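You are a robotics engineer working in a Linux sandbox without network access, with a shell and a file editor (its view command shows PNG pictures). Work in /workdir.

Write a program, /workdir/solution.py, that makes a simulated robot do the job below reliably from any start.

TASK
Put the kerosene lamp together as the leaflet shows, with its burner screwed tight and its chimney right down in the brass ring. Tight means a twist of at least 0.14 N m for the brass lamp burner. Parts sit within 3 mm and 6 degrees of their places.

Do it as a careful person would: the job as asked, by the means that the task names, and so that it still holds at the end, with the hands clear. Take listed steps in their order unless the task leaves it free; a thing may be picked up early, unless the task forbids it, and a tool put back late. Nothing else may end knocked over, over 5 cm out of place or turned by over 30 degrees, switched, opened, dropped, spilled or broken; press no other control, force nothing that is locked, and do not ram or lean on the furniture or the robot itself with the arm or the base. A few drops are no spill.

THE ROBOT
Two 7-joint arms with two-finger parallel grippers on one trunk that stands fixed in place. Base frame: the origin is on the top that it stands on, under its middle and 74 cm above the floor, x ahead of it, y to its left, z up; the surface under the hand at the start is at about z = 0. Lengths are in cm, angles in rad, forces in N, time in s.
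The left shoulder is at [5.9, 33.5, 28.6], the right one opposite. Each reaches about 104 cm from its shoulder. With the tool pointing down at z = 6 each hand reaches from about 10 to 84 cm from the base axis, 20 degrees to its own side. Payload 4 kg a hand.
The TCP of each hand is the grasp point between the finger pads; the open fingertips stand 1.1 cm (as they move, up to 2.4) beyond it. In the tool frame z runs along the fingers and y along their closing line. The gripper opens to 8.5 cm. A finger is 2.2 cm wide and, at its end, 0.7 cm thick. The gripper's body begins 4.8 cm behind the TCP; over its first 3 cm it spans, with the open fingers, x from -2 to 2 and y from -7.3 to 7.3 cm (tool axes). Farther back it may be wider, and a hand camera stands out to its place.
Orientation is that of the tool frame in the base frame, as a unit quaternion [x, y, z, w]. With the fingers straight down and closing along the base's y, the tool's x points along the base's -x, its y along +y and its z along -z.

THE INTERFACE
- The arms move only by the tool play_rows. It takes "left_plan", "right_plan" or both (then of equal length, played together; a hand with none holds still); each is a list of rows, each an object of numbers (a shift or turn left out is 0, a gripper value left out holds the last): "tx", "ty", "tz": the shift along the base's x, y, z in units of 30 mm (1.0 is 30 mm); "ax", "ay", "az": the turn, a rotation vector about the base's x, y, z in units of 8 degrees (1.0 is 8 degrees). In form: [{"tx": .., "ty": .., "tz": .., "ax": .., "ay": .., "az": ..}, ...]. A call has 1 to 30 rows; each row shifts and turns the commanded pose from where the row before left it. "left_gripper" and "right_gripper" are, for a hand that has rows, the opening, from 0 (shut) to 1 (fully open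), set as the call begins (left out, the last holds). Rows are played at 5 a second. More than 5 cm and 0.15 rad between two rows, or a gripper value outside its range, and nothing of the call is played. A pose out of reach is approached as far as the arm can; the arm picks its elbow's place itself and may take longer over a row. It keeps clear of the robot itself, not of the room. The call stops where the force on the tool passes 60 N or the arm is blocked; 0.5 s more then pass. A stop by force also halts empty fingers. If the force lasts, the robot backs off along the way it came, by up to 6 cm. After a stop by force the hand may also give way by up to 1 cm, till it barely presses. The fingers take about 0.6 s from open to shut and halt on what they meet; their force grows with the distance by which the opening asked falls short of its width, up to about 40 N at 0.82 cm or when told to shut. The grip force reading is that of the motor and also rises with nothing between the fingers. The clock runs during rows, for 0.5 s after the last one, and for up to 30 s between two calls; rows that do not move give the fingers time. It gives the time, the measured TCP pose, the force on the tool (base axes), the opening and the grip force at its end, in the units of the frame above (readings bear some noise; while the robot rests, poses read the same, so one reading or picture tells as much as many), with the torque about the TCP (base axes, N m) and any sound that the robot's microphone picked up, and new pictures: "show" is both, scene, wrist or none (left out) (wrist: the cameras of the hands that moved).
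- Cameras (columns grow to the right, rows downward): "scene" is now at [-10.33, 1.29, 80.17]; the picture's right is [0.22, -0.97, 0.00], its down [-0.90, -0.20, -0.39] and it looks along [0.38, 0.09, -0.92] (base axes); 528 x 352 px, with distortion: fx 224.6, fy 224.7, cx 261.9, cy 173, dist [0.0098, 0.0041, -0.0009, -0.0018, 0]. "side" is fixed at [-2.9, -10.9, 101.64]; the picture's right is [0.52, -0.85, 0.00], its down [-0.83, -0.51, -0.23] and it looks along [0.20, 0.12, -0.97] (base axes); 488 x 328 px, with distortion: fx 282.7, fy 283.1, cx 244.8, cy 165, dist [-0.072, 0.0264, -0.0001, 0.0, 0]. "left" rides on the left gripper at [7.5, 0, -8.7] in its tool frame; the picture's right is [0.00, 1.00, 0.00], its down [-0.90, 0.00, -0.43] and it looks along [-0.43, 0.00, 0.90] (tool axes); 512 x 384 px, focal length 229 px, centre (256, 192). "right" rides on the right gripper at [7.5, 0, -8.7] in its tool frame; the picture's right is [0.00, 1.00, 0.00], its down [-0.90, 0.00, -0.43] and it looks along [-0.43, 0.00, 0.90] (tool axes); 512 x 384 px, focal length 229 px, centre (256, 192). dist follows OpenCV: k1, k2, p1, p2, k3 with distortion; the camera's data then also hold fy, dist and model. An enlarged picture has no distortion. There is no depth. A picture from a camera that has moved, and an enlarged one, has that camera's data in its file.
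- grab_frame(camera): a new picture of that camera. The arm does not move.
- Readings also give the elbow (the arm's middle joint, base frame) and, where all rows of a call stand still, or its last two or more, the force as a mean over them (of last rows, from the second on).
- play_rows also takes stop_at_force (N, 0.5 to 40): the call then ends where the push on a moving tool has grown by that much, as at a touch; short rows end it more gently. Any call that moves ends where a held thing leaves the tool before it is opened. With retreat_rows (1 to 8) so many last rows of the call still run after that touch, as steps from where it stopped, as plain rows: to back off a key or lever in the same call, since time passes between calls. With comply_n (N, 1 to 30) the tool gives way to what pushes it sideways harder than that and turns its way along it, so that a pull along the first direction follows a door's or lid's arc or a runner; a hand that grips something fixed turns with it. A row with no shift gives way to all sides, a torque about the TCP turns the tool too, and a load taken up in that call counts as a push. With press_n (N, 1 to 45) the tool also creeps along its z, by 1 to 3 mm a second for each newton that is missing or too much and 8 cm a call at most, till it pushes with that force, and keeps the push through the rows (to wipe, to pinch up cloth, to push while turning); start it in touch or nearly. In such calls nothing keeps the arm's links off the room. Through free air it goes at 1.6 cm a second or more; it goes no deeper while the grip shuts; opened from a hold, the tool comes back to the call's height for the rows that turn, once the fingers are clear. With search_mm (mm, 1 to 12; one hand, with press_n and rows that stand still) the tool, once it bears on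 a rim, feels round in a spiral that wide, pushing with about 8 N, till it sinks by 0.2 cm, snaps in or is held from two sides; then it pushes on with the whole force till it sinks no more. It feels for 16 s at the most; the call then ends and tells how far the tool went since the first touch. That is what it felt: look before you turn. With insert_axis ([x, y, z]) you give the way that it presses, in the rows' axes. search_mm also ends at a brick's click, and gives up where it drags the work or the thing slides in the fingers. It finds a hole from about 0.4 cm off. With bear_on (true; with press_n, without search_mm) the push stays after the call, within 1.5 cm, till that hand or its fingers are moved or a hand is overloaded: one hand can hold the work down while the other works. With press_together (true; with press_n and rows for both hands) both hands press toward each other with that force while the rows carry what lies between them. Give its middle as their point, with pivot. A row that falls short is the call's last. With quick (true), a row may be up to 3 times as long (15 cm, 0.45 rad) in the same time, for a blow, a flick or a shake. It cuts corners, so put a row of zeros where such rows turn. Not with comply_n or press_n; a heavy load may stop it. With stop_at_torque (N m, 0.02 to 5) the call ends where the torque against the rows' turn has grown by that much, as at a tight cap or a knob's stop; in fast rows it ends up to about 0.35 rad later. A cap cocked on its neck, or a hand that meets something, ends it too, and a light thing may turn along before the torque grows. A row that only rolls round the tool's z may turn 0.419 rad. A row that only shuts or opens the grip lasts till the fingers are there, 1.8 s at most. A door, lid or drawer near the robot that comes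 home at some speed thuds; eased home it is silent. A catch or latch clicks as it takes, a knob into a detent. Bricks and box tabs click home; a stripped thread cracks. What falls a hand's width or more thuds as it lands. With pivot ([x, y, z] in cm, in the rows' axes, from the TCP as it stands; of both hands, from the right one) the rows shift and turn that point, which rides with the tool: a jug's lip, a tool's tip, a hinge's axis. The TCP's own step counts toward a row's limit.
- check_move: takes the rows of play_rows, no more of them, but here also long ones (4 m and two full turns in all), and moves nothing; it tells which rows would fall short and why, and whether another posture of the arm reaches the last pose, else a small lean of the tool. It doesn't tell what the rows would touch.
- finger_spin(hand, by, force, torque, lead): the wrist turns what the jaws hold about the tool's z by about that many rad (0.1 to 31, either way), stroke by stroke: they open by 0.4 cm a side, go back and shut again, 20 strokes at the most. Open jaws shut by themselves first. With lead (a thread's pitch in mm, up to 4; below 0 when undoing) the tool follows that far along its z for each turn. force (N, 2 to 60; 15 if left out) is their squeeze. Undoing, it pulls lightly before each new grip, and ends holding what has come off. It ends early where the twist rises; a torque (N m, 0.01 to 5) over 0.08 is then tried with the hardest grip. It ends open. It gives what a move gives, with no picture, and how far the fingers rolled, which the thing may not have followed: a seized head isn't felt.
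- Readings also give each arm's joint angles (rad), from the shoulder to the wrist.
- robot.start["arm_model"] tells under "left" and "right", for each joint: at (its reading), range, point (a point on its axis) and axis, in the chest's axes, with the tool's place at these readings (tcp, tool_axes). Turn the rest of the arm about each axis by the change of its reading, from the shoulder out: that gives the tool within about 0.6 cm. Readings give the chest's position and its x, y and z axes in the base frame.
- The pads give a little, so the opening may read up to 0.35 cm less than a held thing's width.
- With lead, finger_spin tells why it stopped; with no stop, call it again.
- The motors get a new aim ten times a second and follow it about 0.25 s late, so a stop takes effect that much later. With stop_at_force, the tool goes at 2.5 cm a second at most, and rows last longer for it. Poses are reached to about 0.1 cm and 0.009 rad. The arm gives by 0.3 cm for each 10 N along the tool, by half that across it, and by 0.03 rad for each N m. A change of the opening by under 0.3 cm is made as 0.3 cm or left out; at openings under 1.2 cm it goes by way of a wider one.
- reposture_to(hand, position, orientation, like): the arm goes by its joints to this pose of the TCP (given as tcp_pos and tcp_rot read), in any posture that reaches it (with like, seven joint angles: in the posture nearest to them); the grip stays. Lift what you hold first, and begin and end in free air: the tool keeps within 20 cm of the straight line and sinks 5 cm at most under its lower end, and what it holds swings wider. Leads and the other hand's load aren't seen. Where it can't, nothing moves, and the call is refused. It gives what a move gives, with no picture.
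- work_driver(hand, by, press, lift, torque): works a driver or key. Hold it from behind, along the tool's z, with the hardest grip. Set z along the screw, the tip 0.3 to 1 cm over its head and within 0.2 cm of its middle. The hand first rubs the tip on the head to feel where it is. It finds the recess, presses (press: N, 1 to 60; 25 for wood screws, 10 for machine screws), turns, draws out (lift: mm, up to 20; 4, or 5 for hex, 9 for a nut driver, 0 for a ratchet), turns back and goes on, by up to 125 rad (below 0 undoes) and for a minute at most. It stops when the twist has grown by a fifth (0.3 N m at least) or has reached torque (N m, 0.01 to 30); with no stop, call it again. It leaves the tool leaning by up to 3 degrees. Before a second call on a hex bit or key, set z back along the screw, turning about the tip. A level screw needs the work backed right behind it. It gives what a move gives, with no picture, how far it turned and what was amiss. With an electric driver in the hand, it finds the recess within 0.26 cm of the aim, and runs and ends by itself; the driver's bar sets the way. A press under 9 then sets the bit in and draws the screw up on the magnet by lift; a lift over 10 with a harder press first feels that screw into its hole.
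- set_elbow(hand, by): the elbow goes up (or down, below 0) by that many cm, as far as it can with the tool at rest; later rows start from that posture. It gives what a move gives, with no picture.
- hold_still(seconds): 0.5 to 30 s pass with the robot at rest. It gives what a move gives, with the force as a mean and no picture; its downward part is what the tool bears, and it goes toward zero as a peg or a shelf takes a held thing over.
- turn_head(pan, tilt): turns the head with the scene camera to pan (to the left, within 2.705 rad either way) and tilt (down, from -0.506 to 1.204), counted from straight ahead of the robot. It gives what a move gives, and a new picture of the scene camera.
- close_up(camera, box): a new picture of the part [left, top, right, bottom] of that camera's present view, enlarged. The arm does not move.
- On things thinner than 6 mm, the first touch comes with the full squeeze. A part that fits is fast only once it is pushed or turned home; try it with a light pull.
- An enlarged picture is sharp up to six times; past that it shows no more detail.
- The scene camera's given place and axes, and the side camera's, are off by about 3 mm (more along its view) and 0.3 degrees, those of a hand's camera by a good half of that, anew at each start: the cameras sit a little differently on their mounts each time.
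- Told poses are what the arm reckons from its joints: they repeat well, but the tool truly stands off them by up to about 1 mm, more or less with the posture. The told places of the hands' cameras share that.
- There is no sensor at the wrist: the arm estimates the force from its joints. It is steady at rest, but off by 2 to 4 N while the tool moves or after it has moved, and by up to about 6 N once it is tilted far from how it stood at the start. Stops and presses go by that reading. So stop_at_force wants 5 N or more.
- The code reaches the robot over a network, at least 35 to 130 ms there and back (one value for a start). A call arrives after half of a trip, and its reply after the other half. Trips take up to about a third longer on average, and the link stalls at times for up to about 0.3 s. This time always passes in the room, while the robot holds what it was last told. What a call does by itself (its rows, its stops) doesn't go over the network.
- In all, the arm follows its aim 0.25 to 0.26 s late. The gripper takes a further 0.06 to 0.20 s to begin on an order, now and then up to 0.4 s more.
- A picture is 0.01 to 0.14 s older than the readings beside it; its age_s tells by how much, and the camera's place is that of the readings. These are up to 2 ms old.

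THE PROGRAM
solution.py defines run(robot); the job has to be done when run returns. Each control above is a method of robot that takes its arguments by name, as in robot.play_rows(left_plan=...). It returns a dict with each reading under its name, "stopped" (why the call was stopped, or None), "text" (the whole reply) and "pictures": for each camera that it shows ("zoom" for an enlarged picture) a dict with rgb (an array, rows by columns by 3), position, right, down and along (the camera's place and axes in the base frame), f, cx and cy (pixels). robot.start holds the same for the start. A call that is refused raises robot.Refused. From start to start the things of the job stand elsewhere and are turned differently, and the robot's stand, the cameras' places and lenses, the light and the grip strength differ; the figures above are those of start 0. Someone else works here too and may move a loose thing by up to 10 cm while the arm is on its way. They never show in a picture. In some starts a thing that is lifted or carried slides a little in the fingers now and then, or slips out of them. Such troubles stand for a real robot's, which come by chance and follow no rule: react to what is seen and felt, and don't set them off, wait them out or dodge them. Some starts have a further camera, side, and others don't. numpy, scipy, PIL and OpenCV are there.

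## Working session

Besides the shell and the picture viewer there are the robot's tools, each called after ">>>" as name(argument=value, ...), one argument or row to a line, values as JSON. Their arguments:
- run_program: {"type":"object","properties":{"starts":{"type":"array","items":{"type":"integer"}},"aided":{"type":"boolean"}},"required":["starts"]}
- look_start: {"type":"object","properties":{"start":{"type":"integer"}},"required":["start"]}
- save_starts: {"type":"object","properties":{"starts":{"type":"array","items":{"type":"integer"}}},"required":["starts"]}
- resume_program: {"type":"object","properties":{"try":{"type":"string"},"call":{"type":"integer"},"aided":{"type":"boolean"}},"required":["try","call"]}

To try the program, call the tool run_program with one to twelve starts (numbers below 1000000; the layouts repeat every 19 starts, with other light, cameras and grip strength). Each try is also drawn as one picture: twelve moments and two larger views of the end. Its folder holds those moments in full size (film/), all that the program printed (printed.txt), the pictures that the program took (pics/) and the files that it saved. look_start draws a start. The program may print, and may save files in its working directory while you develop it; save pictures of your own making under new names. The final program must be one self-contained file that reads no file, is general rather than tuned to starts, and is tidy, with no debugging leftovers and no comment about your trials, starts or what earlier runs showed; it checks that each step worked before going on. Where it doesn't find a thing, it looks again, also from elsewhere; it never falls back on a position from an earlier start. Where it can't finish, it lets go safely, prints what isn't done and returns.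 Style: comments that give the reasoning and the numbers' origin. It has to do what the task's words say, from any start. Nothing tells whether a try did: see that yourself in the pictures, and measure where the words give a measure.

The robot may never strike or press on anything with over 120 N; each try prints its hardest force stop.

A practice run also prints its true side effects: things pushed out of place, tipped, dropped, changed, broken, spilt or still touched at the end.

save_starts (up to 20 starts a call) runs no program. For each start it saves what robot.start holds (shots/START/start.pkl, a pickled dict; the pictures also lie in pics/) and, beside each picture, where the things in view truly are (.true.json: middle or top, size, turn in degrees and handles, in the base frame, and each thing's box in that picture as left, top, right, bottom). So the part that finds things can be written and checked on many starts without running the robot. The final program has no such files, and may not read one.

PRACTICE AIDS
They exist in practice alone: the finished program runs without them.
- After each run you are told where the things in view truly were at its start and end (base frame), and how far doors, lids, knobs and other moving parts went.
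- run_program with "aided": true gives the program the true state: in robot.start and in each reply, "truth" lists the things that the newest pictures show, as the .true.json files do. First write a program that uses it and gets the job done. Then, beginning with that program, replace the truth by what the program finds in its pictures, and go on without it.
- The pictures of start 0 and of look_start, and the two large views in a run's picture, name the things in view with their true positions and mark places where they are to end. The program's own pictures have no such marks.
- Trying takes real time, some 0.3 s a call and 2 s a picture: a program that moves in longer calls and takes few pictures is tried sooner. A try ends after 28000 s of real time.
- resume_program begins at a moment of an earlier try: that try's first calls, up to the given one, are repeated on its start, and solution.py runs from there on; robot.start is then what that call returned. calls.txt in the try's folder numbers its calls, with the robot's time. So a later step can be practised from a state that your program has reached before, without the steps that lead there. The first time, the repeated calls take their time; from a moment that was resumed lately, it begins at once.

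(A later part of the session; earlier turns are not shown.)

```bash
cd /workdir && cat dev/p3a_fit.py
```

```text
# ---------------------------------------------------------------- fitting shapes to pictures

@dataclass
class Camera:
    """A pinhole camera; the rows of axes are the picture's right, down and along."""
    origin: np.ndarray
    axes: np.ndarray
    f: float
    centre: np.ndarray
    size: np.ndarray

    @staticmethod
    def of(picture, shrink=1.0):
        return Camera(np.array(picture["position"], float),
                      np.array([picture["right"], picture["down"], picture["along"]], float), picture["f"] * shrink,
                      np.array([picture["cx"], picture["cy"]]) * shrink - 0.5,
                      np.round(np.array(picture["rgb"].shape[1::-1]) * shrink).astype(int))

    def project(self, points):
        local = (points - self.origin) @ self.axes.T
        return self.centre + self.f * local[..., :2] / np.maximum(local[..., 2:], 0.1)

    def rays(self, pixels):
        flat = (pixels - self.centre) / self.f
        return np.concatenate([flat, np.ones_like(flat[..., :1])], -1) @ self.axes

    def at_height(self, pixels, height):
        rays = self.rays(pixels)
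        return self.origin + rays * (height - self.origin[2]) / np.minimum(rays[..., 2:], -0.01)

    def scale(self, point):
        """Pixels to a cm at this point."""
        return self.f / max((point - self.origin) @ self.axes[2], 1.0)

    def shows(self, pixels):
        return ((pixels >= 2) & (pixels < self.size - 3)).all(-1)


class View(Camera):
    """An enlarged picture, which has no distortion, with its edges."""

    def __init__(self, picture, shrink=1.0):
        super().__init__(**vars(Camera.of(picture, shrink)))
        self.picture = picture
        self.rgb = cv2.resize(picture["rgb"].astype(np.float32), None, fx=shrink, fy=shrink,
                              interpolation=cv2.INTER_AREA)
        # Square roots even out the grain, and give an edge in the shade nearly its full worth.
        smooth = cv2.GaussianBlur(np.sqrt(self.rgb + 4), (0, 0), max(1.2 * shrink, 0.8))
        dx, dy = (cv2.Sobel(smooth, -1, *order, scale=1 / 8) for order in ((1, 0), (0, 1)))
        xx, xy, yy = (dx * dx).sum(2), (dx * dy).sum(2), (dy * dy).sum(2)
        self.tensor = np.dstack([xx, xy, yy])
        # For each of 8 directions, how surely an edge runs through each pixel, from 0 to 1.
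        # An edge counts as it stands out from the grain and from the clutter round it.
        whole = np.sqrt(xx + yy) + 1e-6
        worth = np.minimum(whole / (cv2.GaussianBlur(whole, (0, 0), 2.5) + 2 * np.median(whole) + 0.02), 1)
        self.edges = [worth * ((xx * np.cos(a) ** 2 + xy * np.sin(2 * a) + yy * np.sin(a) ** 2) / whole ** 2) ** 3
                      for a in np.arange(8, dtype=np.float32) * np.pi / 8]

    def coarse(self, point):
        """The same picture at 10 pixels to a cm, where a rough guess at a pose still fits."""
        return View(self.picture, min(10 / self.scale(point), 1.0))

    def trace(self, points, tangents):
        """The pixels of points on edges, and the unit normals of those edges in the picture."""
        pixels = self.project(points)
        along = unit(self.project(points + 0.01 * tangents) - pixels)
        return pixels, along[:, ::-1] * [1, -1]

    def nearest_edges(self, pixels, normals, reach):
        """How far along each normal the best edge lies, in pixels, and how sure it is, from 0 to 1."""
        steps = np.arange(-np.ceil(reach) - 1, np.ceil(reach) + 2)
        lines = (pixels[:, None] + steps[:, None] * normals[:, None]).astype(np.float32)
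        xx, xy, yy = np.moveaxis(cv2.remap(self.tensor, lines, None, cv2.INTER_LINEAR), -1, 0)
        x, y = normals[:, :1], normals[:, 1:]
        across, whole = np.sqrt(np.maximum(xx * x * x + 2 * xy * x * y + yy * y * y, 0)), np.sqrt(xx + yy) + 1e-6
        before, at, after = across[:, :-2], across[:, 1:-1], across[:, 2:]
        # The grain has gradients of about 0.05; an edge has to be a peak, and run the right way.
        sure = at ** 2 / (at ** 2 + 0.12 ** 2) * (at / whole[:, 1:-1]) ** 6 * ((at >= before) & (at > after))
        pick = np.arange(len(pixels)), (sure * np.exp(-(steps[1:-1] / reach) ** 2)).argmax(1)
        between = 0.5 * (before - after)[pick] / np.minimum((before - 2 * at + after)[pick], -1e-6)
        return steps[1:-1][pick[1]] + np.clip(between, -0.5, 0.5), sure[pick] * self.shows(pixels)


class Shape:
    """One part, or several on one axis, as the circles and outlines that a camera can see of it."""
    CELL = 0.02

    def __init__(self, stack):
        """stack holds pairs of a part and the height of its foot."""
        self.circles, self.walls = [], []
        solid = np.zeros((int(max(z + part.height for part, z in stack) / self.CELL) + 12, 260), np.uint8)
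        for number, (part, z) in enumerate(stack):
            corners, shown = part.profile[:, :2] + [0, z], part.profile[:, 2] > 0
            self.circles += [(*corner, number) for corner in corners[shown]]
            self.walls += [(corners[i], corners[i + 1], number) for i in np.nonzero(shown[:-1] | shown[1:])[0]
                           if corners[i + 1, 1] > corners[i, 1] + 0.25]
            cv2.fillPoly(solid, [np.round((corners + [0, 0.1]) / self.CELL).astype(np.int32)], 1)
        self.solid = cv2.erode(solid, np.ones((5, 5)))  # so that an edge doesn't hide itself
        self.last = len(stack) - 1
        self.radius = max(circle[0] for circle in self.circles)
        self.middle = np.mean([z for _, z, number in self.circles if number >= self.last - 1])

    def edges(self, eye, pose, spacing):
        """Points on the edges that are in sight of eye, their tangents, and which are the top part's."""
        height = (eye - pose.foot) @ pose.axis
        out = eye - pose.at(height) + 1e-4 * np.cross(pose.axis, [0.6, 0.8, 0.1])
        frame, away = np.array([unit(out), np.cross(pose.axis, unit(out)), pose.axis]), np.linalg.norm(out)
        rows = []  # radius, angle and height; the tangent outward, round and up; the part's number
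        for r, z, number in self.circles:
            count = int(2 * np.pi * r / spacing) + 4
            rows += [(r, (i + 0.5) * 2 * np.pi / count, z, 0, 1, 0, number) for i in range(count)]
        for (r, z), high, number in self.walls:
            dr, dz = high - (r, z)
            cosine = (r + dr / dz * (height - z)) / away  # where the line of sight grazes the wall
            if abs(cosine) < 0.98:
                count = int(np.hypot(dr, dz) * away / np.hypot(away, height - z) / spacing) + 1
                rows += [(r + s * dr, side * np.arccos(cosine), z + s * dz, dr, 0, dz, number)
                         for s in np.arange(0.5, count) / count for side in (-1, 1)]
        r, angle, z, dr, around, dz, numbers = np.array(rows).T
        cos, sin = np.cos(angle), np.sin(angle)
        points, tangents = np.c_[r * cos, r * sin, z], np.c_[dr * cos - around * sin, dr * sin + around * cos, dz]
        path = points[:, None] + unit([away, 0, height] - points)[:, None] * np.linspace(0.22, 2.8, 56)[:, None] ** 2
        column = np.minimum(np.hypot(path[..., 0], path[..., 1]) / self.CELL, 259).astype(int)
        row = np.clip((path[..., 2] + 0.1) / self.CELL, 0, len(self.solid) - 1).astype(int)
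        seen = ~self.solid[row, column].any(1)
        return pose.foot + points[seen] @ frame, unit(tangents[seen]) @ frame, numbers[seen] == self.last


def slide(view, shape, guess, reach):
    """Slide the shape's edges over the picture, by up to reach cm; the best pose at the same height."""
    scale = view.scale(guess.at(shape.middle))
    points, tangents, _ = shape.edges(view.origin, guess, 4 / scale)
    pixels, normals = view.trace(points, tangents)
    span = int(reach * scale) + 1
    votes = np.zeros((2 * span + 1, 2 * span + 1), np.float32)
    directions = np.round(np.arctan2(normals[:, 1], normals[:, 0]) * 8 / np.pi).astype(int) % 8
    for (u, v), direction in zip((np.round(pixels).astype(int) - span).tolist(), directions):
        window = view.edges[direction][max(v, 0):max(v + 2 * span + 1, 0), max(u, 0):max(u + 2 * span + 1, 0)]
        votes[max(-v, 0):, max(-u, 0):][:window.shape[0], :window.shape[1]] += window
    _, best, _, shift = cv2.minMaxLoc(votes)
    middle = points.mean(0)
    moved = view.at_height(view.project(middle) + shift - span, middle[2]) - middle
    return Pose(guess.foot + moved, guess.axis, best / len(points))


def refine(view, shape, pose, rise, tilt):
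    """Draw the shape onto the picture's edges; rise and tilt say how far it may be off in those."""
    scale = view.scale(pose.at(shape.middle))
    slack, off = np.array([9, 9, rise, tilt, tilt, tilt]), np.zeros(6)
    for reach in (0.14, 0.11, 0.08, 0.06, 0.05, 0.04, 0.04, 0.04):
        reach = max(reach * scale, 2.0)
        points, tangents, on_top = shape.edges(view.origin, pose, 5 / scale)
        pixels, normals = view.trace(points, tangents)
        miss, sure = view.nearest_edges(pixels, normals, reach)
        middle = points.mean(0)
        # How each edge moves along its normal with a shift, and with a turn about the middle.
        sway = np.stack([((view.project(points + 0.01 * e) - pixels) * normals).sum(1) * 100 for e in np.eye(3)], 1)
        sway = np.c_[sway, np.cross(points - middle, sway)]
        step = np.zeros(6)
        for _ in range(4):
            # Neighbouring points err together, so all of them count as about 30 of 0.01 cm each.
            weight = sure / (1 + ((miss - sway @ step) / (0.4 * reach)) ** 2) ** 2
            weight *= 30 / len(points) / (0.01 * scale + 0.3) ** 2
            step = np.linalg.solve((sway.T * weight) @ sway + np.diag(slack ** -2.0),
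                                   (sway.T * weight) @ miss - off / slack ** 2)
        turning = Rotation.from_rotvec(step[3:]).as_matrix()
        pose, off = Pose(middle + turning @ (pose.foot - middle) + step[:3], turning @ pose.axis), off + step
    borne = sure / (1 + ((miss - sway @ step) / (0.6 * reach)) ** 4)
    # The rest of a stack must not make up for a top part that is missing.
    pose.score = min(borne.mean(), borne[on_top].sum() / max(on_top.sum(), 1))
    return pose


def best_first(poses):
    return sorted(poses, key=lambda pose: -pose.score)


def fit(view, shape, guess, reach, rise, tilt):
    """The best pose within reach cm of the guess, across the line of sight."""
    sight = guess.at(shape.middle) - view.origin
    # A thin rim has two edges, and a shape of slightly the wrong size settles on the wrong one.
    # So start from several depths, each 0.07 cm larger in radius than the next.
    step = sight * 0.07 / shape.radius
    count = int(1.5 * rise / np.linalg.norm(step) + 0.5)
    starts = [slide(view, shape, Pose(guess.foot + step * i, guess.axis), reach) for i in range(-count, count + 1)]
    return best_first(refine(view, shape, start, rise, tilt) for start in best_first(starts)[:3])[0]


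def identify(view, shape, guesses, reach, rise):
    """Of several ways that a shape may lie, the one that fits best."""
    coarse = view.coarse(guesses[0].at(shape.middle))
    rough = best_first(slide(coarse, shape, guess, reach) for guess in guesses)[:8]
    rough = best_first(refine(coarse, shape, pose, rise, 0.15) for pose in rough)[:5]
    return best_first(fit(view, shape, pose, 0.3, rise, 0.1) for pose in rough)[0]


def search(view, shape, ways, room):
    """Likely poses anywhere in a picture where room(place) > 0, for a shape that lies in one of the ways."""
    found, heights = [], [way.at(shape.middle)[2] for way in ways]
    # The shape looks much the same over 8 degrees of view, so slide it within cells of that size.
    cell = 0.14 * view.f
    columns, rows = (np.linspace(0, n, 2 * int(n / cell + 1) + 1)[1::2] for n in view.size)
    for pixel in (np.array([u, v]) for u in columns for v in rows):
        place = view.at_height(pixel, heights[0])
        reach = 0.55 * cell / view.scale(place)
        if reach < 12 and room(place) > -1.5 * reach:
            guesses = [Pose(view.at_height(pixel, z) - way.axis * shape.middle, way.axis) for way, z in zip(ways, heights)]
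            poses = best_first(slide(view, shape, guess, reach) for guess in guesses)
            found += [pose for pose in poses[:5] if room(pose.at(shape.middle)) > 0]
    return found
```

```bash
cd /workdir && cat dev/p3b_eyes.py
```

```text
# ---------------------------------------------------------------- looking

SURE = 0.45                  # a part that is there bears out 0.5 to 0.9 of its edges, clutter under 0.4
# Large and distinct parts are sought first, so that small shapes aren't fitted to their details.
SOUGHT = (BASE, RING, CHIMNEY, DOME, BURNER, WICK)


def table_mask(view):
    """The pixels that have the hue of the table, as it is right in front of the robot."""
    hue = np.log(cv2.GaussianBlur(view.rgb, (0, 0), 0.8) + 8)
    hue -= hue.mean(2, keepdims=True)
    u, v = view.project(np.mgrid[10:34:2, -24:25:2, 0:1].reshape(3, -1).T).astype(int).T
    table = np.median(hue[v, u], axis=0)
    return np.linalg.norm(hue - table, axis=2) < 0.4 * np.linalg.norm(table)


def table_outline(view):
    mask = cv2.morphologyEx(table_mask(view).astype(np.uint8), cv2.MORPH_OPEN, np.ones((5, 5)))
    _, labels, stats, _ = cv2.connectedComponentsWithStats(mask)
    areas = stats[:, cv2.CC_STAT_AREA] * (np.arange(len(stats)) > 0)
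    if areas.max() < 0.05 * mask.size:
        raise Trouble("the table can't be made out")
    # The arms may cut the table into several patches.
    pixels = np.argwhere((areas > 0.03 * areas.max())[labels])[:, ::-1]
    return cv2.convexHull(view.at_height(pixels, 0.0)[:, :2].astype(np.float32))


def leaflet_pose(view):
    """The pose at which the board's border has table just outside it and none inside, or None."""
    mask = cv2.GaussianBlur(table_mask(view).astype(np.float32), (0, 0), 1.0)

    def border(inset):
        """Points along the lower edge, and up both sides as far as table lies behind them."""
        across = np.r_[np.linspace(-19, 19, 16), np.repeat([-1, 1], 6) * (LEAFLET[0] - inset)]
        up = np.r_[[inset] * 16, np.tile(np.linspace(2, 13, 6), 2)]
        return np.c_[up * np.sin(LEAFLET_LEAN), across, up * np.cos(LEAFLET_LEAN)]

    def best(poses, inset):
        points = np.r_[border(-inset), border(inset)] @ np.swapaxes(turn(UP, poses[:, 2]), 1, 2)
        u, v = np.moveaxis(view.project(points + poses[:, None] * [1, 1, 0]), -1, 0)
        around, within = np.split(ndimage.map_coordinates(mask, [v, u], order=1), 2, axis=1)
        scores = (around * (1 - within)).mean(1)
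        return poses[scores.argmax()], scores.max()

    pose, _ = best(np.mgrid[12:76:2.0, -60:61:2.0, -1.4:1.41:0.1].reshape(3, -1).T, 2.0)
    pose, score = best(pose + np.mgrid[-3:3.1:0.4, -3:3.1:0.4, -0.14:0.15:0.02].reshape(3, -1).T, 0.7)
    return pose if score > 0.4 else None


def lies(part):
    """The ways that a part may come to rest: on each broad face of its hull, turned every way."""
    corners = part.profile[:, :2]
    hull = cv2.convexHull(np.r_[corners, corners * [-1, 1]].astype(np.float32))[:, 0].astype(float)
    for a, b in zip(hull, np.roll(hull, -1, axis=0)):
        out, up = unit(np.array([b[1] - a[1], a[0] - b[0]]))
        if out > -0.01 and np.linalg.norm(b - a) > 1.0:
            # From one heading to the next, its ends move by 0.45 cm.
            count = int(2 * np.pi * out * max(part.radius, part.height / 2) / 0.45) + 1
            for axis in turn(UP, np.arange(count) * 2 * np.pi / count) @ [out, 0, -up]:
                yield Pose(UP * (a @ [out, up]), axis)


class Eyes:
    """Finds and measures things, and keeps the world up to date."""

    def __init__(self, body, world):
        self.body, self.world = body, world
        self.mounts = {}         # each hand's camera, in its tool frame
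        for hand in HANDS:
            camera, (tcp, axes) = Camera.of(body.robot.start["pictures"][hand]), body.pose(hand)
            self.mounts[hand] = replace(camera, origin=(camera.origin - tcp) @ axes, axes=camera.axes @ axes)
        # Tilted fully down, the head sees the whole table.
        self.head = Camera.of(body.call("turn_head", pan=0.0, tilt=1.2)["pictures"]["scene"])
        self.last = {}           # where a part was before it went missing
        self.touched = set()     # parts that may lie any way

    def camera(self, name):
        if name == "scene":
            return self.head
        mount, (tcp, axes) = self.mounts[name], self.body.pose(name)
        return replace(mount, origin=tcp + axes @ mount.origin, axes=mount.axes @ axes.T)

    def picture(self, name, corner, size):
        box = np.round([*corner, *(corner + size)]).astype(int).tolist()
        return View(self.body.call("close_up", camera=name, box=box)["pictures"]["zoom"])

    def zoom(self, name, point, half):
        """A picture that shows half cm round the point, enlarged up to six times."""
        camera = self.camera(name)
        size = camera.size * np.clip(2 * half * camera.scale(point) / camera.size[1], 1 / 6, 1)
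        return self.picture(name, np.clip(camera.project(point) - size / 2, 0, camera.size - size), size)

    def tiles(self, name):
        """Overlapping pictures of the table within reach, at 7 pixels to a cm or more."""
        camera = self.camera(name)
        ground = np.mgrid[-10:61:5, -70:71:5, 0:1].reshape(3, -1).T
        pixels = camera.project(ground[[self.world.over_table(place) > 0 for place in ground]])
        pixels, size = pixels[camera.shows(pixels)], camera.size / (3 if name == "scene" else 2)
        if not len(pixels):
            return []
        low = np.clip(pixels.min(0) - 10, 0, camera.size - size)
        high = np.clip(pixels.max(0) + 10 - size, low, camera.size - size)
        columns, rows = (np.linspace(a, b, int(np.ceil((b - a) / (0.85 * n))) + 1) for a, b, n in zip(low, high, size))
        return [self.picture(name, np.array([u, v]), size) for u in columns for v in rows]

    def room(self):
        """Find the table's edges and the leaflet."""
        view = self.picture("scene", np.zeros(2), self.head.size)
        self.world.table, leaflet = table_outline(view), leaflet_pose(view)
        if leaflet is not None:
            self.world.leaflet = leaflet

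    def shape(self, part):
        return Shape(self.world.stack() if part is BASE else [(part, 0.0)])

    def ways(self, part):
        """How a part may lie, each with its foot over the origin."""
        return [Pose(UP * part.rest, UP)] + (list(lies(part)) if part in self.touched else [])

    def examine(self, name, part, guess):
        """Fit a part to an enlarged picture of the place where it is thought to be."""
        shape = self.shape(part)
        middle = guess.at(shape.middle if part is BASE else 0.6 * part.height)
        view = self.zoom(name, middle, shape.radius + (1.5 if part is BASE else 0.3 * part.height + 1.3))
        # A wick stands loosely in its hole; the others stand true.
        seen = fit(view, shape, guess, 1.4, 0.3, 0.05 if part is WICK or part in self.touched else 0.005)
        if part in self.touched and seen.score < 0.6:
            pixel = view.project(guess.at(shape.middle))
            guesses = [Pose(view.at_height(pixel, way.at(shape.middle)[2]) - way.axis * shape.middle, way.axis)
                       for way in self.ways(part)]
            seen = best_first([seen, identify(view, shape, guesses, 2.0, 0.5)])[0]
        if part is BASE:
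            seen = Pose(seen.at(shape.middle) - UP * shape.middle, UP, seen.score)
        return seen

    def lose(self, part):
        if part in self.world.pose:
            self.last[part] = self.world.pose.pop(part)

    def record(self, part, pose):
        """Note a loose part's pose; a burner or wick that is still in the holder places that too."""
        world = self.world
        if part is not BASE and pose.axis[2] > 0.98 and abs(pose.foot[2] - part.rest) < 0.55:
            pose.foot[2] = part.rest  # known better than a camera's mount is
        world.pose[part] = pose
        if part is WICK and pose.foot[2] == WICK.rest:
            if BURNER in world.pose and BURNER not in self.touched:
                way = np.arctan2(*(pose.foot - world.pose[BURNER].foot)[1::-1])
            else:
                way = 0.0 if world.holder is None else world.holder[2]
            world.holder = np.append(pose.foot[:2] - HOLES / 2 * turn(UP, way)[:2, 0], way)

    def free_sight(self, camera, part, place):
        """By how much a place in a picture is clear of all that can't be this part."""
        world, sight = self.world, unit(camera.origin - place)
        line = place + np.arange(-place[2] / max(sight[2], 0.3), 35, 0.7)[:, None] * sight
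        room = [world.over_table(place)] + [to_part(line, *known).min() for known in world.pose.items()]
        if world.leaflet is not None:
            room.append(to_leaflet(line, world.leaflet).min())
        if part is WICK and BURNER in world.pose and BURNER not in self.touched:
            room.append(HOLES + 2 - np.linalg.norm((place - world.pose[BURNER].foot)[:2]))
        return min(room)

    def candidates(self, views, part):
        """The likeliest poses of a part in these pictures, no two at one place."""
        shape, found, chosen = self.shape(part), [], []
        for view in views:
            found += search(view, shape, self.ways(part), lambda place: self.free_sight(view, part, place))
        for pose in best_first(found):
            if all(np.linalg.norm(pose.at(shape.middle) - old.at(shape.middle)) > 2.5 for old in chosen):
                chosen.append(pose)
        return chosen[:4]

    def find(self, parts, cameras):
        """Seek the parts with one camera after another; returns those that are still missing."""
        for name in cameras:
            views = None
            for part in (part for part in parts if part not in self.world.pose):
                camera, old = self.camera(name), self.last.get(part)
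                seen = [self.examine(name, part, old)] if old and camera.shows(camera.project(old.foot)) else []
                if not seen or seen[0].score < 0.6:
                    views = self.tiles(name) if views is None else views
                    for guess in self.candidates(views, part):
                        if guess.score > 0.35 and not any(pose.score > 0.55 for pose in seen):
                            seen.append(self.examine(name, part, guess))
                if seen and best_first(seen)[0].score > SURE:
                    self.record(part, best_first(seen)[0])
        return [part for part in parts if part not in self.world.pose]

    def confirm(self, hand, part):
        """Measure a loose part, or the lamp, from close by."""
        old = self.world.pose[part]
        seen = self.examine(hand, part, replace(old, foot=old.foot * [1, 1, 0]) if part is BASE else old)
        if seen.score < SURE:
            self.lose(part)
            if part is BURNER:  # the holder may have gone with it
                self.lose(WICK)
            raise Trouble(f"the {part.name} isn't where it was")
        self.record(part, seen)
        if seen.axis @ old.axis < 0.9:
            raise Trouble(f"the {part.name} lies differently than it seemed")

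    def held(self, hand, part, guess):
        """The pose of a part between the fingers."""
        shape = self.shape(part)
        view = self.zoom(hand, guess.at(0.6 * part.height), part.radius + 0.25 * part.height + 1.0)
        seen = fit(view, shape, guess, 0.7, 0.3, 0.04)
        if seen.score < 0.6:  # it may have slid, or swung about the closing line
            band, closing = guess.at(part.tips + BITE), self.body.pose(hand)[1][:, 1]
            guesses = [Pose(band + depth * unit(band - view.origin) + swing @ (guess.foot - band), swing @ guess.axis)
                       for depth in np.arange(-1.8, 1.9, 0.6) for swing in turn(closing, np.arange(-0.6, 0.61, 0.06))]
            seen = best_first([seen, identify(view, shape, guesses, 2.0, 0.4)])[0]
        return seen

    def on_lamp(self, hand, part, height):
        """The lamp's pose, fitted with this part on it at this height, and the picture."""
        lamp = self.world.pose[BASE]
        view = self.zoom(hand, lamp.at(height + 0.6 * part.height), max(part.radius + 0.2 * part.height + 1.3, 4.2))
        return fit(view, Shape(self.world.stack() + [(part, height)]), lamp, 1.0, 0.3, 0.03), view

    def lamp_under(self, hand, part, height):
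        """Whether the lamp is right under a part that is held at this height."""
        seen, view = self.on_lamp(hand, part, height)
        # Here it is the lamp that may be missing, so its own edges have to count.
        return refine(view, self.shape(BASE), seen, 0.1, 0.01).score > 0.25 and seen.score > 0.35

    def seated(self, hand, part):
        """Whether a part that was let go sits on its seat; if not, notes how it lies instead."""
        lamp, shape = self.world.pose[BASE], self.shape(part)
        seen, view = self.on_lamp(hand, part, part.seat)
        seen.foot = seen.at(part.seat)

        def sits(pose):
            off = pose.foot - lamp.at(part.seat)
            return pose.score > 0.4 and abs(off[2]) < 0.3 and np.hypot(*off[:2]) < 0.7 and pose.axis[2] > np.cos(0.08)

        if not sits(seen):
            tilts = [UP] + [axis for tilt in (0.12, 0.25) for axis in turn(UP, YAWS[::2]) @ [tilt, 0, 1]]
            guesses = [Pose(lamp.at(part.seat + up), unit(axis)) for up in (0, 0.7, 1.4) for axis in tilts]
            seen = identify(view, shape, guesses, 1.5, 0.5)
        if sits(seen):
            return True
        self.world.pose[part] = seen
        if seen.score < SURE:
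            self.lose(part)
        return False
```

```bash
cd /workdir && cat dev/p4_job.py
```

```text
# ---------------------------------------------------------------- choosing grips

YAWS = np.linspace(-np.pi, np.pi, 24, endpoint=False)
LEANS = (0.0, 0.09, -0.09, 0.18, -0.18, 0.3, -0.3, 0.45, -0.45, 0.55, -0.55, -0.7, -0.85, -1.0, -1.12)
LOW_LEANS = (-1.15, 0.6)     # past these the wrist, or the camera, would touch the table


@dataclass
class Load:
    """A part in a hand; its foot and axis are in the tool frame."""
    hand: str
    part: Part
    foot: np.ndarray
    axis: np.ndarray
    for_lamp: bool = False   # otherwise it has to be set down and gripped anew first

    @staticmethod
    def gripped(hand, part, pose, tcp, axes, for_lamp=False):
        return Load(hand, part, (pose.foot - tcp) @ axes, pose.axis @ axes, for_lamp)

    def pose(self, tcp, axes):
        return Pose(tcp + axes @ self.foot, axes @ self.axis)

    def slant(self):
        return slant(np.eye(3), self.axis)

    def can_stand(self):
        return self.part is not WICK and LOW_LEANS[0] <= self.slant() <= LOW_LEANS[1]

    def can_lie(self):
        return LOW_LEANS[0] <= self.slant() - np.pi / 2 <= LOW_LEANS[1]


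def hover(tcp, axes, height):
    """The TCP on the way in to this one, with the fingertips at the given height."""
    # Straight from above, unless the tool leans so far that the palm would hide the part.
    way = UP + np.cross(axes[..., 1], UP) * np.tan(np.maximum(-slant(axes) - 0.45, 0))[..., None]
    return tcp + way * (height + tip_drop(axes, 4.0) - tcp[..., 2])[..., None]


class Planner:
    """Chooses hands and poses that leave room for the fingers, the camera and the arm."""

    def __init__(self, world, mounts):
        self.world, self.mounts = world, mounts

    def sight_line(self, load):
        """A direction from the hand's camera, in the tool frame, in which the lamp shows clear of the load."""
        sights = unit(np.array([(x, y, 1) for y in (0, 0.3, 0.45) for x in (-0.2, -0.15, -0.1, -0.05, 0)]))
        r, z, _ = load.part.profile.T
        middles = load.foot + np.outer(z, load.axis) - self.mounts[load.hand].origin
        angles = (np.linalg.norm(np.cross(sights[:, None], middles), axis=-1) - r) / np.linalg.norm(middles, axis=-1)
        return sights[np.minimum(angles.min(1), 0.14).argmax()]  # the ring spans about 0.12 rad a side

    def over_lamp(self, load, axes):
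        """TCPs for an upright load: to look at the lamp from, over the lamp, and on its seat."""
        lamp, part = self.world.pose[BASE].foot, load.part
        seat = lamp + UP * part.seat - axes @ load.foot
        above = seat + UP * (CARRY - part.seat)
        camera, sight = above + axes @ self.mounts[load.hand].origin, axes @ self.sight_line(load)
        seen = camera + sight * (part.seat + 1 - camera[..., 2:]) / sight[..., 2:]
        return above + (lamp - seen) * [1, 1, 0], above, seat

    def placing(self, load, yaw):
        """The cost and the tool axes of the best way to set a load on the lamp; yaw is the present one."""
        axes = tool_axes(yaw + YAWS, load.slant())
        cost = sum(self.world.rate(load.hand, tcp, axes, load.part.opening, (load.part, BASE))
                   for tcp in self.over_lamp(load, axes)) / 2 + 0.05 * np.abs(YAWS)
        return cost.min(), axes[cost.argmin()]

    def grips(self, part, hand, axes, tried):
        """TCPs and costs of grips with these tool axes; tried are those that have failed."""
        world, arm = self.world, self.world.arms[hand]
        pose, (support, floor) = world.pose[part], world.support(part)
        tcp = grip_pose(part, pose, axes, floor)
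        cost = sum(world.rate(hand, place, axes, part.opening, (part, support))
                   for place in (tcp, hover(tcp, axes, max(CARRY, pose.top(part) + 4)), tcp + UP * CARRY))
        cost += 0.05 * np.abs(arm.posture(tcp, axes)[0][:, 6]) + 4 * np.abs(slant(axes))
        for old in (old for old_hand, old in tried if old_hand == hand):
            cost += 0.3 + 1.5 * (Rotation.from_matrix(axes @ old.T).magnitude() < 0.6)
        return tcp, cost + np.linalg.norm((pose.foot - arm.shoulder)[:2]) / 100

    def picking(self, part, tried):
        """The tool axes that suit a loose part best, and the load that it will then be."""
        pose, choices = self.world.pose[part], []
        # The closing line has to cross a lying part at right angles.
        way = np.arctan2(pose.axis[1], pose.axis[0])
        headings = [YAWS] if abs(pose.axis[2]) > 0.97 else [np.array([way]), np.array([way + np.pi])]
        for hand, lean, yaws in ((hand, lean, yaws) for hand in HANDS for lean in LEANS for yaws in headings):
            axes = tool_axes(yaws, lean)
            tcp, cost = self.grips(part, hand, axes, tried)
            cost, tcp, axes = cost.min(), tcp[cost.argmin()], axes[cost.argmin()]
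            load = Load.gripped(hand, part, pose, tcp, axes)
            if np.isfinite(cost) and abs(load.slant()) <= part.max_slant:
                choices.append((cost + self.placing(load, heading(axes))[0], axes, replace(load, for_lamp=True)))
            # Otherwise it goes by way of the table, once or twice.
            choices.append((cost + (7 if load.can_stand() else 14 if load.can_lie() else np.inf), axes, load))
        cost, axes, load = min(choices, key=lambda choice: choice[0])
        if not np.isfinite(cost):
            raise Trouble(f"no hand can get at the {part.name}")
        return axes, load

    def putting_down(self, load, yaw):
        """A free spot of the table and the tool axes for it, from which the next grip is a better one."""
        world, part, choices = self.world, load.part, []
        lean = load.slant() if load.can_stand() else np.clip(load.slant() - np.pi / 2, *LOW_LEANS)
        axes, next_axes = tool_axes(yaw + YAWS, lean), tool_axes(yaw + YAWS, 0.0 if load.can_stand() else -1.12)
        shoulder = world.arms[load.hand].shoulder * [1, 1, 0]
        for radius, bearing in ((r, b) for r in range(29, 66, 6) for b in np.arange(-1.5, 1.51, 0.15)):
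            spot = shoulder + radius * turn(UP, bearing)[:, 0]
            if world.over_table(spot) > 10:
                band = spot + UP * (part.tips + BITE if load.can_stand() else part.radius + 0.5)
                cost = sum(world.rate(load.hand, band - each[..., 2] + UP * up, each, part.opening)
                           for each in (axes, next_axes) for up in (0.5, CARRY))
                cost += max(8 + part.radius - world.distance(spot + UP), 0) ** 2 + 0.05 * np.abs(YAWS)
                if BASE in world.pose:
                    cost += np.linalg.norm(spot - world.pose[BASE].foot) / 30
                choices.append((cost.min(), spot, axes[cost.argmin()]))
        cost, spot, axes = min(choices, key=lambda choice: choice[0], default=(np.inf, None, None))
        if not np.isfinite(cost):
            raise Trouble(f"there is no room to put the {part.name} down")
        return spot, axes

    def strokes(self):
        """The hand, first heading and angle of the longest free stroke round the lamp's axis."""
        yaws, choices = np.arange(-np.pi, np.pi + 3.2, 0.1), []
        axes = tool_axes(yaws)
        tcp = grip_pose(BURNER, Pose(self.world.pose[BASE].at(BURNER_HOME), UP), axes, BURNER.floor)
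        for hand in HANDS:
            cost = self.world.rate(hand, tcp, axes, BURNER.opening, (BASE,))
            cost += 0.1 * self.world.arms[hand].posture(tcp, axes)[0][:, 6] ** 2
            for count in (32, 24, 12):
                worst = np.lib.stride_tricks.sliding_window_view(cost, count).max(1)
                choices.append((worst.min() - 0.05 * count, hand, yaws[worst.argmin() + count - 1], 0.1 * (count - 1)))
        cost, hand, yaw, angle = min(choices)
        if not np.isfinite(cost):
            raise Trouble("no hand has room to turn the burner")
        return hand, yaw, angle


# ---------------------------------------------------------------- the job

PRESS = 15.0                 # holds the lamp by its friction on the table, up to about 0.3 N m
TWIST = 0.18                 # the 0.14 N m asked for, and a margin for the reading
THREAD = 0.2 / (2 * np.pi)   # cm that the burner sinks for each rad
FREE_THREAD = 18.2           # the thread has three turns; this much of it runs freely
ATTEMPTS = 12                # at one part; righting one that is upside down takes three


class Job:
    def __init__(self, robot):
        self.world = World({hand: Arm(robot.start, hand) for hand in HANDS})
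        self.body = Body(robot, self.world)
        self.eyes = Eyes(self.body, self.world)
        self.planner = Planner(self.world, self.eyes.mounts)
        self.load = None
        self.tried = []          # (hand, axes) of the grips tried on the present part
        self.busy = None         # the hand that worked last
        self.tight = False

    def survey(self, needed):
        """Find whatever isn't placed, from further viewpoints until all is found."""
        world, held = self.world, self.load and self.load.part
        missing = [part for part in SOUGHT if part not in (*world.pose, *world.fitted, held)]
        cameras = ["scene", *HANDS] if self.busy is None else [self.busy, "scene", other(self.busy)]
        missing = self.eyes.find(missing, cameras)
        for outward in (0.0, 0.8, -0.6, 1.4):
            for hand in HANDS:
                if missing and not (self.load and self.load.hand == hand):
                    self.body.park(hand, outward * world.arms[hand].side)
                    missing = self.eyes.find(missing, [hand, "scene"])
        for part in set(missing) & set(needed):
            self.eyes.touched |= {part} - {BASE}  # it may have been knocked over
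            raise Trouble(f"the {part.name} is nowhere to be seen")

    def holding(self):
        # The pads give by up to 0.35 cm, and a part may have slid to where it is narrower.
        return -0.8 < self.body.gap(self.load.hand) - self.load.part.width < 0.45

    def check_grip(self):
        if not self.holding():
            raise Trouble(f"the jaws stand at {self.body.gap(self.load.hand):.1f} cm, not at the part's width")

    def pick(self, part):
        body, world = self.body, self.world
        axes, planned = self.planner.picking(part, self.tried)
        hand = self.busy = planned.hand
        self.tried.append((hand, axes))
        floor, top = world.support(part)[1], world.pose[part].top(part)

        def grip():
            """The TCP for the part as it was last seen, with the closing line across it."""
            nonlocal axes
            pose = world.pose[part]
            if abs(pose.axis[2]) <= 0.97:
                axes = turn(UP, np.arctan((pose.axis @ axes[:, 1]) / (pose.axis @ np.cross(axes[:, 1], UP)))) @ axes
            return grip_pose(part, pose, axes, floor)

        # Look on arriving and again from close by: the part may have been moved meanwhile.
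        body.travel(hand, hover(grip(), axes, max(CARRY, top + 4)), axes, opening=part.opening)
        self.eyes.confirm(hand, part)
        body.move(hand, hover(grip(), axes, top + 1.3), axes=axes)
        self.eyes.confirm(hand, part)
        tcp = grip()
        if np.linalg.norm(hover(tcp, axes, top + 1.3) - body.pose(hand)[0]) > 0.3:
            body.move(hand, hover(tcp, axes, top + 1.3), axes=axes)
        self.eyes.touched.add(part)
        if body.feel(hand, tcp - body.pose(hand)[0], 0.5):
            raise Trouble(f"the fingers met something beside the {part.name}")
        body.jaws(hand, 0)
        pose = world.pose.pop(part)
        self.load = Load.gripped(hand, part, pose, *body.pose(hand), planned.for_lamp)
        self.load.foot[1] = 0.0  # the pads have centred it
        self.eyes.last[part] = pose
        self.check_grip()
        body.move(hand, tcp + UP * (CARRY - (pose.foot[2] if pose.axis[2] > 0.9 else 0)))
        self.check_grip()

    def measure_load(self):
        """See how the part sits in the fingers by now."""
        self.check_grip()
        load, (tcp, axes) = self.load, self.body.pose(self.load.hand)
        seen = self.eyes.held(load.hand, load.part, load.pose(tcp, axes))
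        if seen.score > SURE:
            self.load = Load.gripped(load.hand, load.part, seen, tcp, axes, load.for_lamp)
        return seen.score > SURE

    def release(self):
        load, self.load = self.load, None
        self.body.jaws(load.hand, load.part.opening)
        tcp, axes = self.body.pose(load.hand)
        pose = load.pose(tcp, axes)
        self.body.rise(load.hand, max(CARRY, pose.top(load.part) + 2.5) + tip_drop(axes, load.part.opening))
        return pose

    def set_aside(self):
        """Put the load on the table, upright if the grip allows, to be gripped anew."""
        body, hand, part = self.body, self.load.hand, self.load.part
        self.measure_load()
        spot, axes = self.planner.putting_down(self.load, heading(body.pose(hand)[1]))

        def over_spot(height):
            """The TCP that has the part, or the fingers if they are lower, at this height."""
            pose = self.load.pose(np.zeros(3), axes)
            lowest = min(-Pose(-pose.foot, -pose.axis).top(part), -tip_drop(axes, part.width))
            return spot - pose.at(part.tips + BITE) * [1, 1, 0] + UP * (height - lowest)

        body.travel(hand, over_spot(CARRY), axes, part)
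        self.measure_load()
        body.move(hand, over_spot(1.2))
        body.feel(hand, -2.2 * UP, 0.2)
        self.eyes.last[part] = self.release()

    def set_on_lamp(self):
        body, world, hand, part = self.body, self.world, self.load.hand, self.load.part
        cost, axes = self.planner.placing(self.load, heading(body.pose(hand)[1]))
        if not np.isfinite(cost) or abs(self.load.slant()) > part.max_slant + 0.15:
            self.load.for_lamp = False
            raise Trouble(f"this grip won't get the {part.name} onto the lamp")
        body.travel(hand, self.planner.over_lamp(self.load, axes)[0], axes, part)
        # One camera measures both load and lamp from one pose, so the error of its mount cancels.
        if not self.measure_load():
            self.load.for_lamp = False
            raise Trouble(f"the {part.name} can't be made out between the fingers")
        axes = body.pose(hand)[1]
        if (axes @ self.load.axis)[2] < np.cos(0.15):
            raise Trouble(f"the {part.name} has swung in the fingers")
        self.eyes.confirm(hand, BASE)
        axes = righting(axes @ self.load.axis) @ axes
        _, above, seat = self.planner.over_lamp(self.load, axes)
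        # Go on until the seat is felt, unless the fingers would meet the lamp first.
        drop = max(part.floor + 0.15 + tip_drop(axes, part.width) - seat[2], -0.8)
        if drop > part.catch:
            self.load.for_lamp = False
            raise Trouble(f"the {part.name} has slid too deep into the fingers")
        body.move(hand, above, seat + UP * (world.lamp_top() + 0.8 - part.seat), axes=axes)
        self.check_grip()
        touched = body.feel(hand, seat + UP * drop - body.pose(hand)[0], 0.2)
        high = body.pose(hand)[0][2] - seat[2]
        if touched and high > min(part.catch, max(drop, 0.6) + 0.3):
            raise Trouble(f"the {part.name} stops {high:.1f} cm over its seat")
        if not touched and not self.eyes.lamp_under(hand, part, part.seat + max(high, 0)):
            raise Trouble(f"the lamp isn't under the {part.name}")
        self.release()
        if not self.eyes.seated(hand, part):
            raise Trouble(f"the {part.name} doesn't sit on its seat")
        world.fitted[part] = part.seat

    def stroke(self, hand, angle, pace, press):
        """Grip the knurl, press, turn clockwise and let go; returns the angle and the twist held."""
        body, count = self.body, int(np.ceil(angle / pace))
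        before = heading(body.pose(hand)[1])
        body.jaws(hand, 0)
        if abs(body.gap(hand) - BURNER.width) > 0.4:
            raise Trouble("the jaws don't find the burner's knurl")
        body.play(hand, [STILL] * 2 + [(np.zeros(3), -UP * angle / count)] * count, press_n=press)
        # The torque reading drifts by as much as is asked for, so take its fall on letting go.
        held = body.now[hand + "_torque"][2]
        body.jaws(hand, BURNER.opening)
        return (before - heading(body.pose(hand)[1]) + 0.5) % (2 * np.pi) - 0.5, held - body.now[hand + "_torque"][2]

    def sight_burner(self, hand, bias=np.zeros(3)):
        """The burner's foot, seen between the open fingers; bias is the camera's, in the tool frame."""
        world, shift = self.world, self.body.pose(hand)[1] @ bias
        guess = Pose(world.pose[BASE].foot * [1, 1, 0] + UP * world.fitted[BURNER] + shift, UP)
        seen = fit(self.eyes.zoom(hand, guess.at(2.4), 3.8), self.eyes.shape(BURNER), guess, 1.2, 0.3, 0.01)
        if seen.score < SURE:
            raise Trouble("the burner isn't between the fingers")
        foot = seen.at(2.4) - UP * 2.4 - shift
        world.pose[BASE].foot = foot * [1, 1, 0]
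        return foot

    def screw(self):
        """Screw the burner down. The hand presses as it turns, or the lamp would turn along."""
        body, world = self.body, self.world
        hand, yaw, reach = self.planner.strokes()
        self.busy, axes = hand, tool_axes(yaw - reach)

        def knurl():
            foot = world.pose[BASE].foot * [1, 1, 0] + UP * world.fitted[BURNER]
            return grip_pose(BURNER, Pose(foot, UP), axes, BURNER.floor)

        body.travel(hand, hover(knurl(), axes, CARRY), axes, opening=BURNER.opening)
        self.eyes.confirm(hand, BASE)
        body.move(hand, knurl() + UP * 3.6, axes=axes)
        if body.feel(hand, knurl() - body.pose(hand)[0], 0.5):
            raise Trouble("the fingers met something beside the burner")
        # The hand has to turn about the lamp's own axis. Two looks from opposite sides show how
        # far the camera is off, since that error turns with the tool.
        first, first_axes = self.sight_burner(hand), body.pose(hand)[1]
        body.roll(hand, reach)
        start, axes = self.sight_burner(hand), body.pose(hand)[1]
        bias = np.append(np.linalg.solve((axes - first_axes)[:2, :2], (start - first)[:2]), 0)
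        turned = begun = (BURNER.seat - world.fitted[BURNER]) / THREAD
        twists, press = [], PRESS
        for count in range(30):
            free = FREE_THREAD - turned
            # Long strokes while the thread runs freely; then short ones, which can't spin the lamp far.
            angle, pace = (min(free, reach), 0.2) if free > 0.5 else (0.25 if twists and twists[-1] >= TWIST else 0.45, 0.06)
            body.roll(hand, max(angle - reach + (yaw - heading(body.pose(hand)[1]) + 0.5) % (2 * np.pi) - 0.5, 0))
            # A thread that is slow to take shows in the height, which is seen to 0.1 cm or 3 rad.
            turned = min(turned, begun + (start - self.sight_burner(hand, bias))[2] / THREAD + 3.2)
            world.fitted[BURNER] = max(BURNER.seat - turned * THREAD, BURNER_HOME)
            if count >= 6 and turned < 5:
                world.pose[BURNER] = Pose(world.pose[BASE].at(world.fitted.pop(BURNER)), UP)
                raise Trouble("the thread doesn't take")
            body.move(hand, knurl(), axes=tool_axes(heading(body.pose(hand)[1])))
            angle, twist = self.stroke(hand, angle, pace, press)
            turned += angle
            twists += [twist] if free <= 0.5 else []
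            if len(twists) >= 2 and min(twists[-2:]) >= TWIST:
                world.fitted[BURNER], self.tight = BURNER_HOME, True
                self.sight_burner(hand, bias)
                return body.rise(hand, CARRY + 2.4)
            if len(twists) >= 2 and min(twists[-2:]) > 0.1 and twist < TWIST:
                press = min(press + 3, 30)  # the lamp slips on the table too soon
        raise Trouble("the burner turns and turns without getting tight")

    def withdraw(self):
        """After a trouble: take stock of the grip, and get both hands clear."""
        if self.load and not self.holding():
            load, self.load = self.load, None
            self.body.jaws(load.hand, load.part.opening)
        elif self.busy and not self.load and self.body.gap(self.busy) < 3.3:
            self.body.jaws(self.busy, BURNER.opening)
        if self.busy:
            hanging = self.load.part.tips if self.load else 0
            self.body.rise(self.busy, max(CARRY + hanging + 2.5, 26))

    def done(self, part):
        return part in self.world.fitted and self.tight

    def work_on(self, part):
        self.tried, trouble = [], None
        for _ in range(ATTEMPTS):
            try:
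                if trouble:
                    self.withdraw()
                trouble = None
                self.survey((BASE, part))
                if part not in self.world.fitted:
                    if self.load is None:
                        self.pick(part)
                    if not self.load.for_lamp:
                        self.set_aside()
                        self.tried = []
                        continue
                    self.set_on_lamp()
                if not self.tight:
                    self.screw()
                return
            except Trouble as error:
                trouble = error
                print(f"{part.name}: {trouble}")
        raise Trouble(f"the {part.name} could not be fitted")

    def do(self):
        # The hands may start over the leaflet, and in the head's way.
        for hand in HANDS:
            self.body.rise(hand, 42)
        self.eyes.room()
        for hand in sorted(HANDS, key=lambda hand: abs(self.body.pose(hand)[0][1])):
            self.body.park(hand)
        self.eyes.room()
        for part in ORDER:
            self.work_on(part)
            for hand in HANDS:
                if abs(self.body.joints(hand)[2]) > 1.0 or part is CHIMNEY:
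                    self.body.park(hand)


def run(robot):
    job = Job(robot)
    try:
        job.do()
    except Trouble as trouble:
        print("Not done:", trouble)
```

```bash
cd /workdir && cat dev/hooks.py && echo ------- && cat tmp/data.py && echo ------- && cat tmp/vis.py && echo ------ && cat tmp/offplan.py && echo ----- && cat tmp/calls.py && echo ---- && cat tmp/mont.py && ls . runs* tries* 2>/dev/null | head -80
```

```text
def note(self,hand,tag,turned):
    n=self.body.now;T=self.eyes.T;b,u=T[NAMES[BASE]],T[NAMES[BURNER]]
    print('   ',str(tag)[-14:],'%.1f'%turned,'z',n[hand+'_tcp_pos'][2],'gap',n[hand+'_finger_gap'],'Fz',n[hand+'_force'][2],'Tz',n[hand+'_torque'][2],'base',b['yaw'],'rel',(u['yaw']-b['yaw'])%360,u['centre'])
Job.note=note
_run=Body.run
def run_logged(self,hand,legs,opening=None):
    try: _run(self,hand,legs,opening)
    except Trouble:
        n=self.now;print('   RUNFAIL',[l for l in n['text'].split('\n') if 'row' in l],n[hand+'_tcp_pos'],'goal',legs[-1](np.array([1.]))[0],self.joints(hand),self.joints(other(hand)),'apart',self.between_arms(hand,self.joints(hand),self.joints(other(hand))),'clear',self.world.clearance(hand,self.joints(hand),5.));raise
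Body.run=run_logged
_do=Job.do
def do(self):
    try:_do(self)
    finally:self.eyes.save()
Job.do=do
-------
import pickle,glob,numpy as np,cv2,sys,re
sys.path.insert(0,'/workdir/tmp');from mont import mont
def load(pat='01[234]'):
    D=[]
    for f in sorted(glob.glob(f'/workdir/runs/{pat}_*/log.pkl')):
        log,_=pickle.load(open(f,'rb'))
        for i,m in enumerate(log): m['id']=f.split('/')[-2].replace('start','')+':%d'%i; D.append(m)
    return D
def bgr(m):
    im=m['pic']['rgb'][:,:,::-1].copy();cv2.putText(im,m['id'],(3,22),0,.7,(0,255,255),2);return im
-------
import sys;sys.path.insert(0,'/workdir/tmp')
from data import *
import os,time
for f in os.environ.get('SRC','p1_model p3a_fit').split(): exec(open(f'/workdir/dev/{f}.py').read())
np.set_printoptions(precision=3,suppress=True,linewidth=200)
NAMES={BASE:'green lamp base',BURNER:'brass lamp burner',WICK:'lamp wick',RING:'brass chimney ring',DOME:'steel flame dome',CHIMNEY:'glass lamp chimney'}
PN={p.name:p for p in NAMES}
def tfoot(m,part):
    t=m['truth'][NAMES[part]];c=np.array(t['centre'],float)
    if part is BASE: c[:2]+=1.7*np.array([np.cos(np.radians(t['yaw'])),np.sin(np.radians(t['yaw']))])
    c[2]-=part.height/2
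    if part is RING:c[2]-=.03
    return c
def draw(m,view,shape,s,col=(0,0,255),im=None):
    im=bgr(m) if im is None else im
    p,t,n=shape.edges(view.origin,s,5/view.scale(s.at(shape.middle)))
    for u in view.project(p): cv2.circle(im,tuple(np.round(u*8).astype(int).tolist()),6,col,-1,cv2.LINE_AA,3)
    cv2.putText(im,'%.2f'%s.score,(3,50),0,.7,(0,255,255),2)
    return im
------
import sys,pickle,json,glob,time;sys.path.insert(0,'/workdir')
import solution as S
from solution import *
def world(i):
    s=pickle.load(open(f'shots/{i}/start.pkl','rb'));T={}
    for f in glob.glob(f'shots/{i}/pics/*.true.json'):
        for t in json.load(open(f))['things']: T[t['name']]=t
    j=Job.__new__(Job);j.world=w=World({h:Arm(s,h) for h in HANDS});j.tried=[]
    N={BASE:'green lamp base',BURNER:'brass lamp burner',WICK:'lamp wick',RING:'brass chimney ring',DOME:'steel flame dome',CHIMNEY:'glass lamp chimney'}
    for p,n in N.items():
        t=T[n];c=np.array(t['centre'],float);c[2]-=p.height/2
        if p is BASE:c[:2]+=1.7*np.array([np.cos(np.radians(t['yaw'])),np.sin(np.radians(t['yaw']))])
        w.foot[p]=c
    w.holder={p:w.foot[p].copy() for p in (BURNER,WICK)}
    t=T['leaflet'];w.leaflet=(t['centre'][0],t['centre'][1],np.radians(t['yaw']+90))
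    return j
if __name__=='__main__':
  for i in range(19):
    j=world(i);o=[];t0=time.time()
    for p in ORDER:
        try: h,ax,fl=j.plan(p);o.append('%s:%s%+.2f%s'%(p.name,h[0],np.arcsin(ax[2,0]),'' if fl else ' RELAY'))
        except Trouble as e:o.append(p.name+':NONE')
        j.world.fitted.append(p)
        if p is BURNER: o.append('screw:%s %.1f'%j.strokes()[::2])
    print(i,*o,'%.1fs'%(time.time()-t0))
-----
import pickle,sys,numpy as np
log,calls=pickle.load(open(sys.argv[1]+'/log.pkl','rb'))
a,b=int(sys.argv[2]),int(sys.argv[3]);t0=0
for i,(c,arg,r) in enumerate(calls):
    dt=r.get('clock',t0)-t0;t0=r.get('clock',t0)
    if a<=i+1<=b:
        h=arg.get('hand') or ('left' if 'left_plan' in arg else 'right')
        print(i+1,c[:6],'sim %.1f wall %.1f'%(dt,r['wall'][1]-r['wall'][0]),{k[-7:]:(round(v,2) if isinstance(v,float) else v) for k,v in arg.items() if k not in('box','position','orientation','like')},*([h[0],r[h+'_tcp_pos'],'F',r[h+'_force'],'T',r[h+'_torque'],r[h+'_finger_gap'],r[h+'_grasp_force'],np.round(r[h+'_joint angles'],1).tolist() if len(sys.argv)>4 else '',r['stopped'] or ''] if h+'_force' in r else []))
----
import sys,cv2,numpy as np
def mont(ims,cols,out,scale=1):
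    ims=[cv2.resize(i,None,fx=scale,fy=scale,interpolation=cv2.INTER_CUBIC if scale>1 else cv2.INTER_AREA) if scale!=1 else i for i in ims]
    h=max(i.shape[0] for i in ims);w=max(i.shape[1] for i in ims)
    rows=(len(ims)+cols-1)//cols
    M=np.zeros((rows*h,cols*w,3),np.uint8)
    for k,i in enumerate(ims):
        r,c=divmod(k,cols);M[r*h:r*h+i.shape[0],c*w:c*w+i.shape[1]]=i
    cv2.imwrite(out,M)
if __name__=='__main__':
    out=sys.argv[1];cols=int(sys.argv[2]);scale=float(sys.argv[3])
    ims=[]
    for f in sys.argv[4:]:
        i=cv2.imread(f); cv2.putText(i,f[-28:],(3,12),0,0.4,(0,255,255),1); ims.append(i)
    mont(ims,cols,out,scale)
.:
dev
pics
runs
shots
solution.py
start0
tmp

runs:
002_start0
003_start5
004_start18
005_start18
006_start18
007_start18
008_start18
009_start18
010_start18
011_start13
012_start13
013_start0
013_start10
013_start17
013_start3
014_start0
014_start1
014_start12
014_start14
014_start16
014_start18
014_start2
014_start4
014_start6
014_start7
014_start8
014_start9
```

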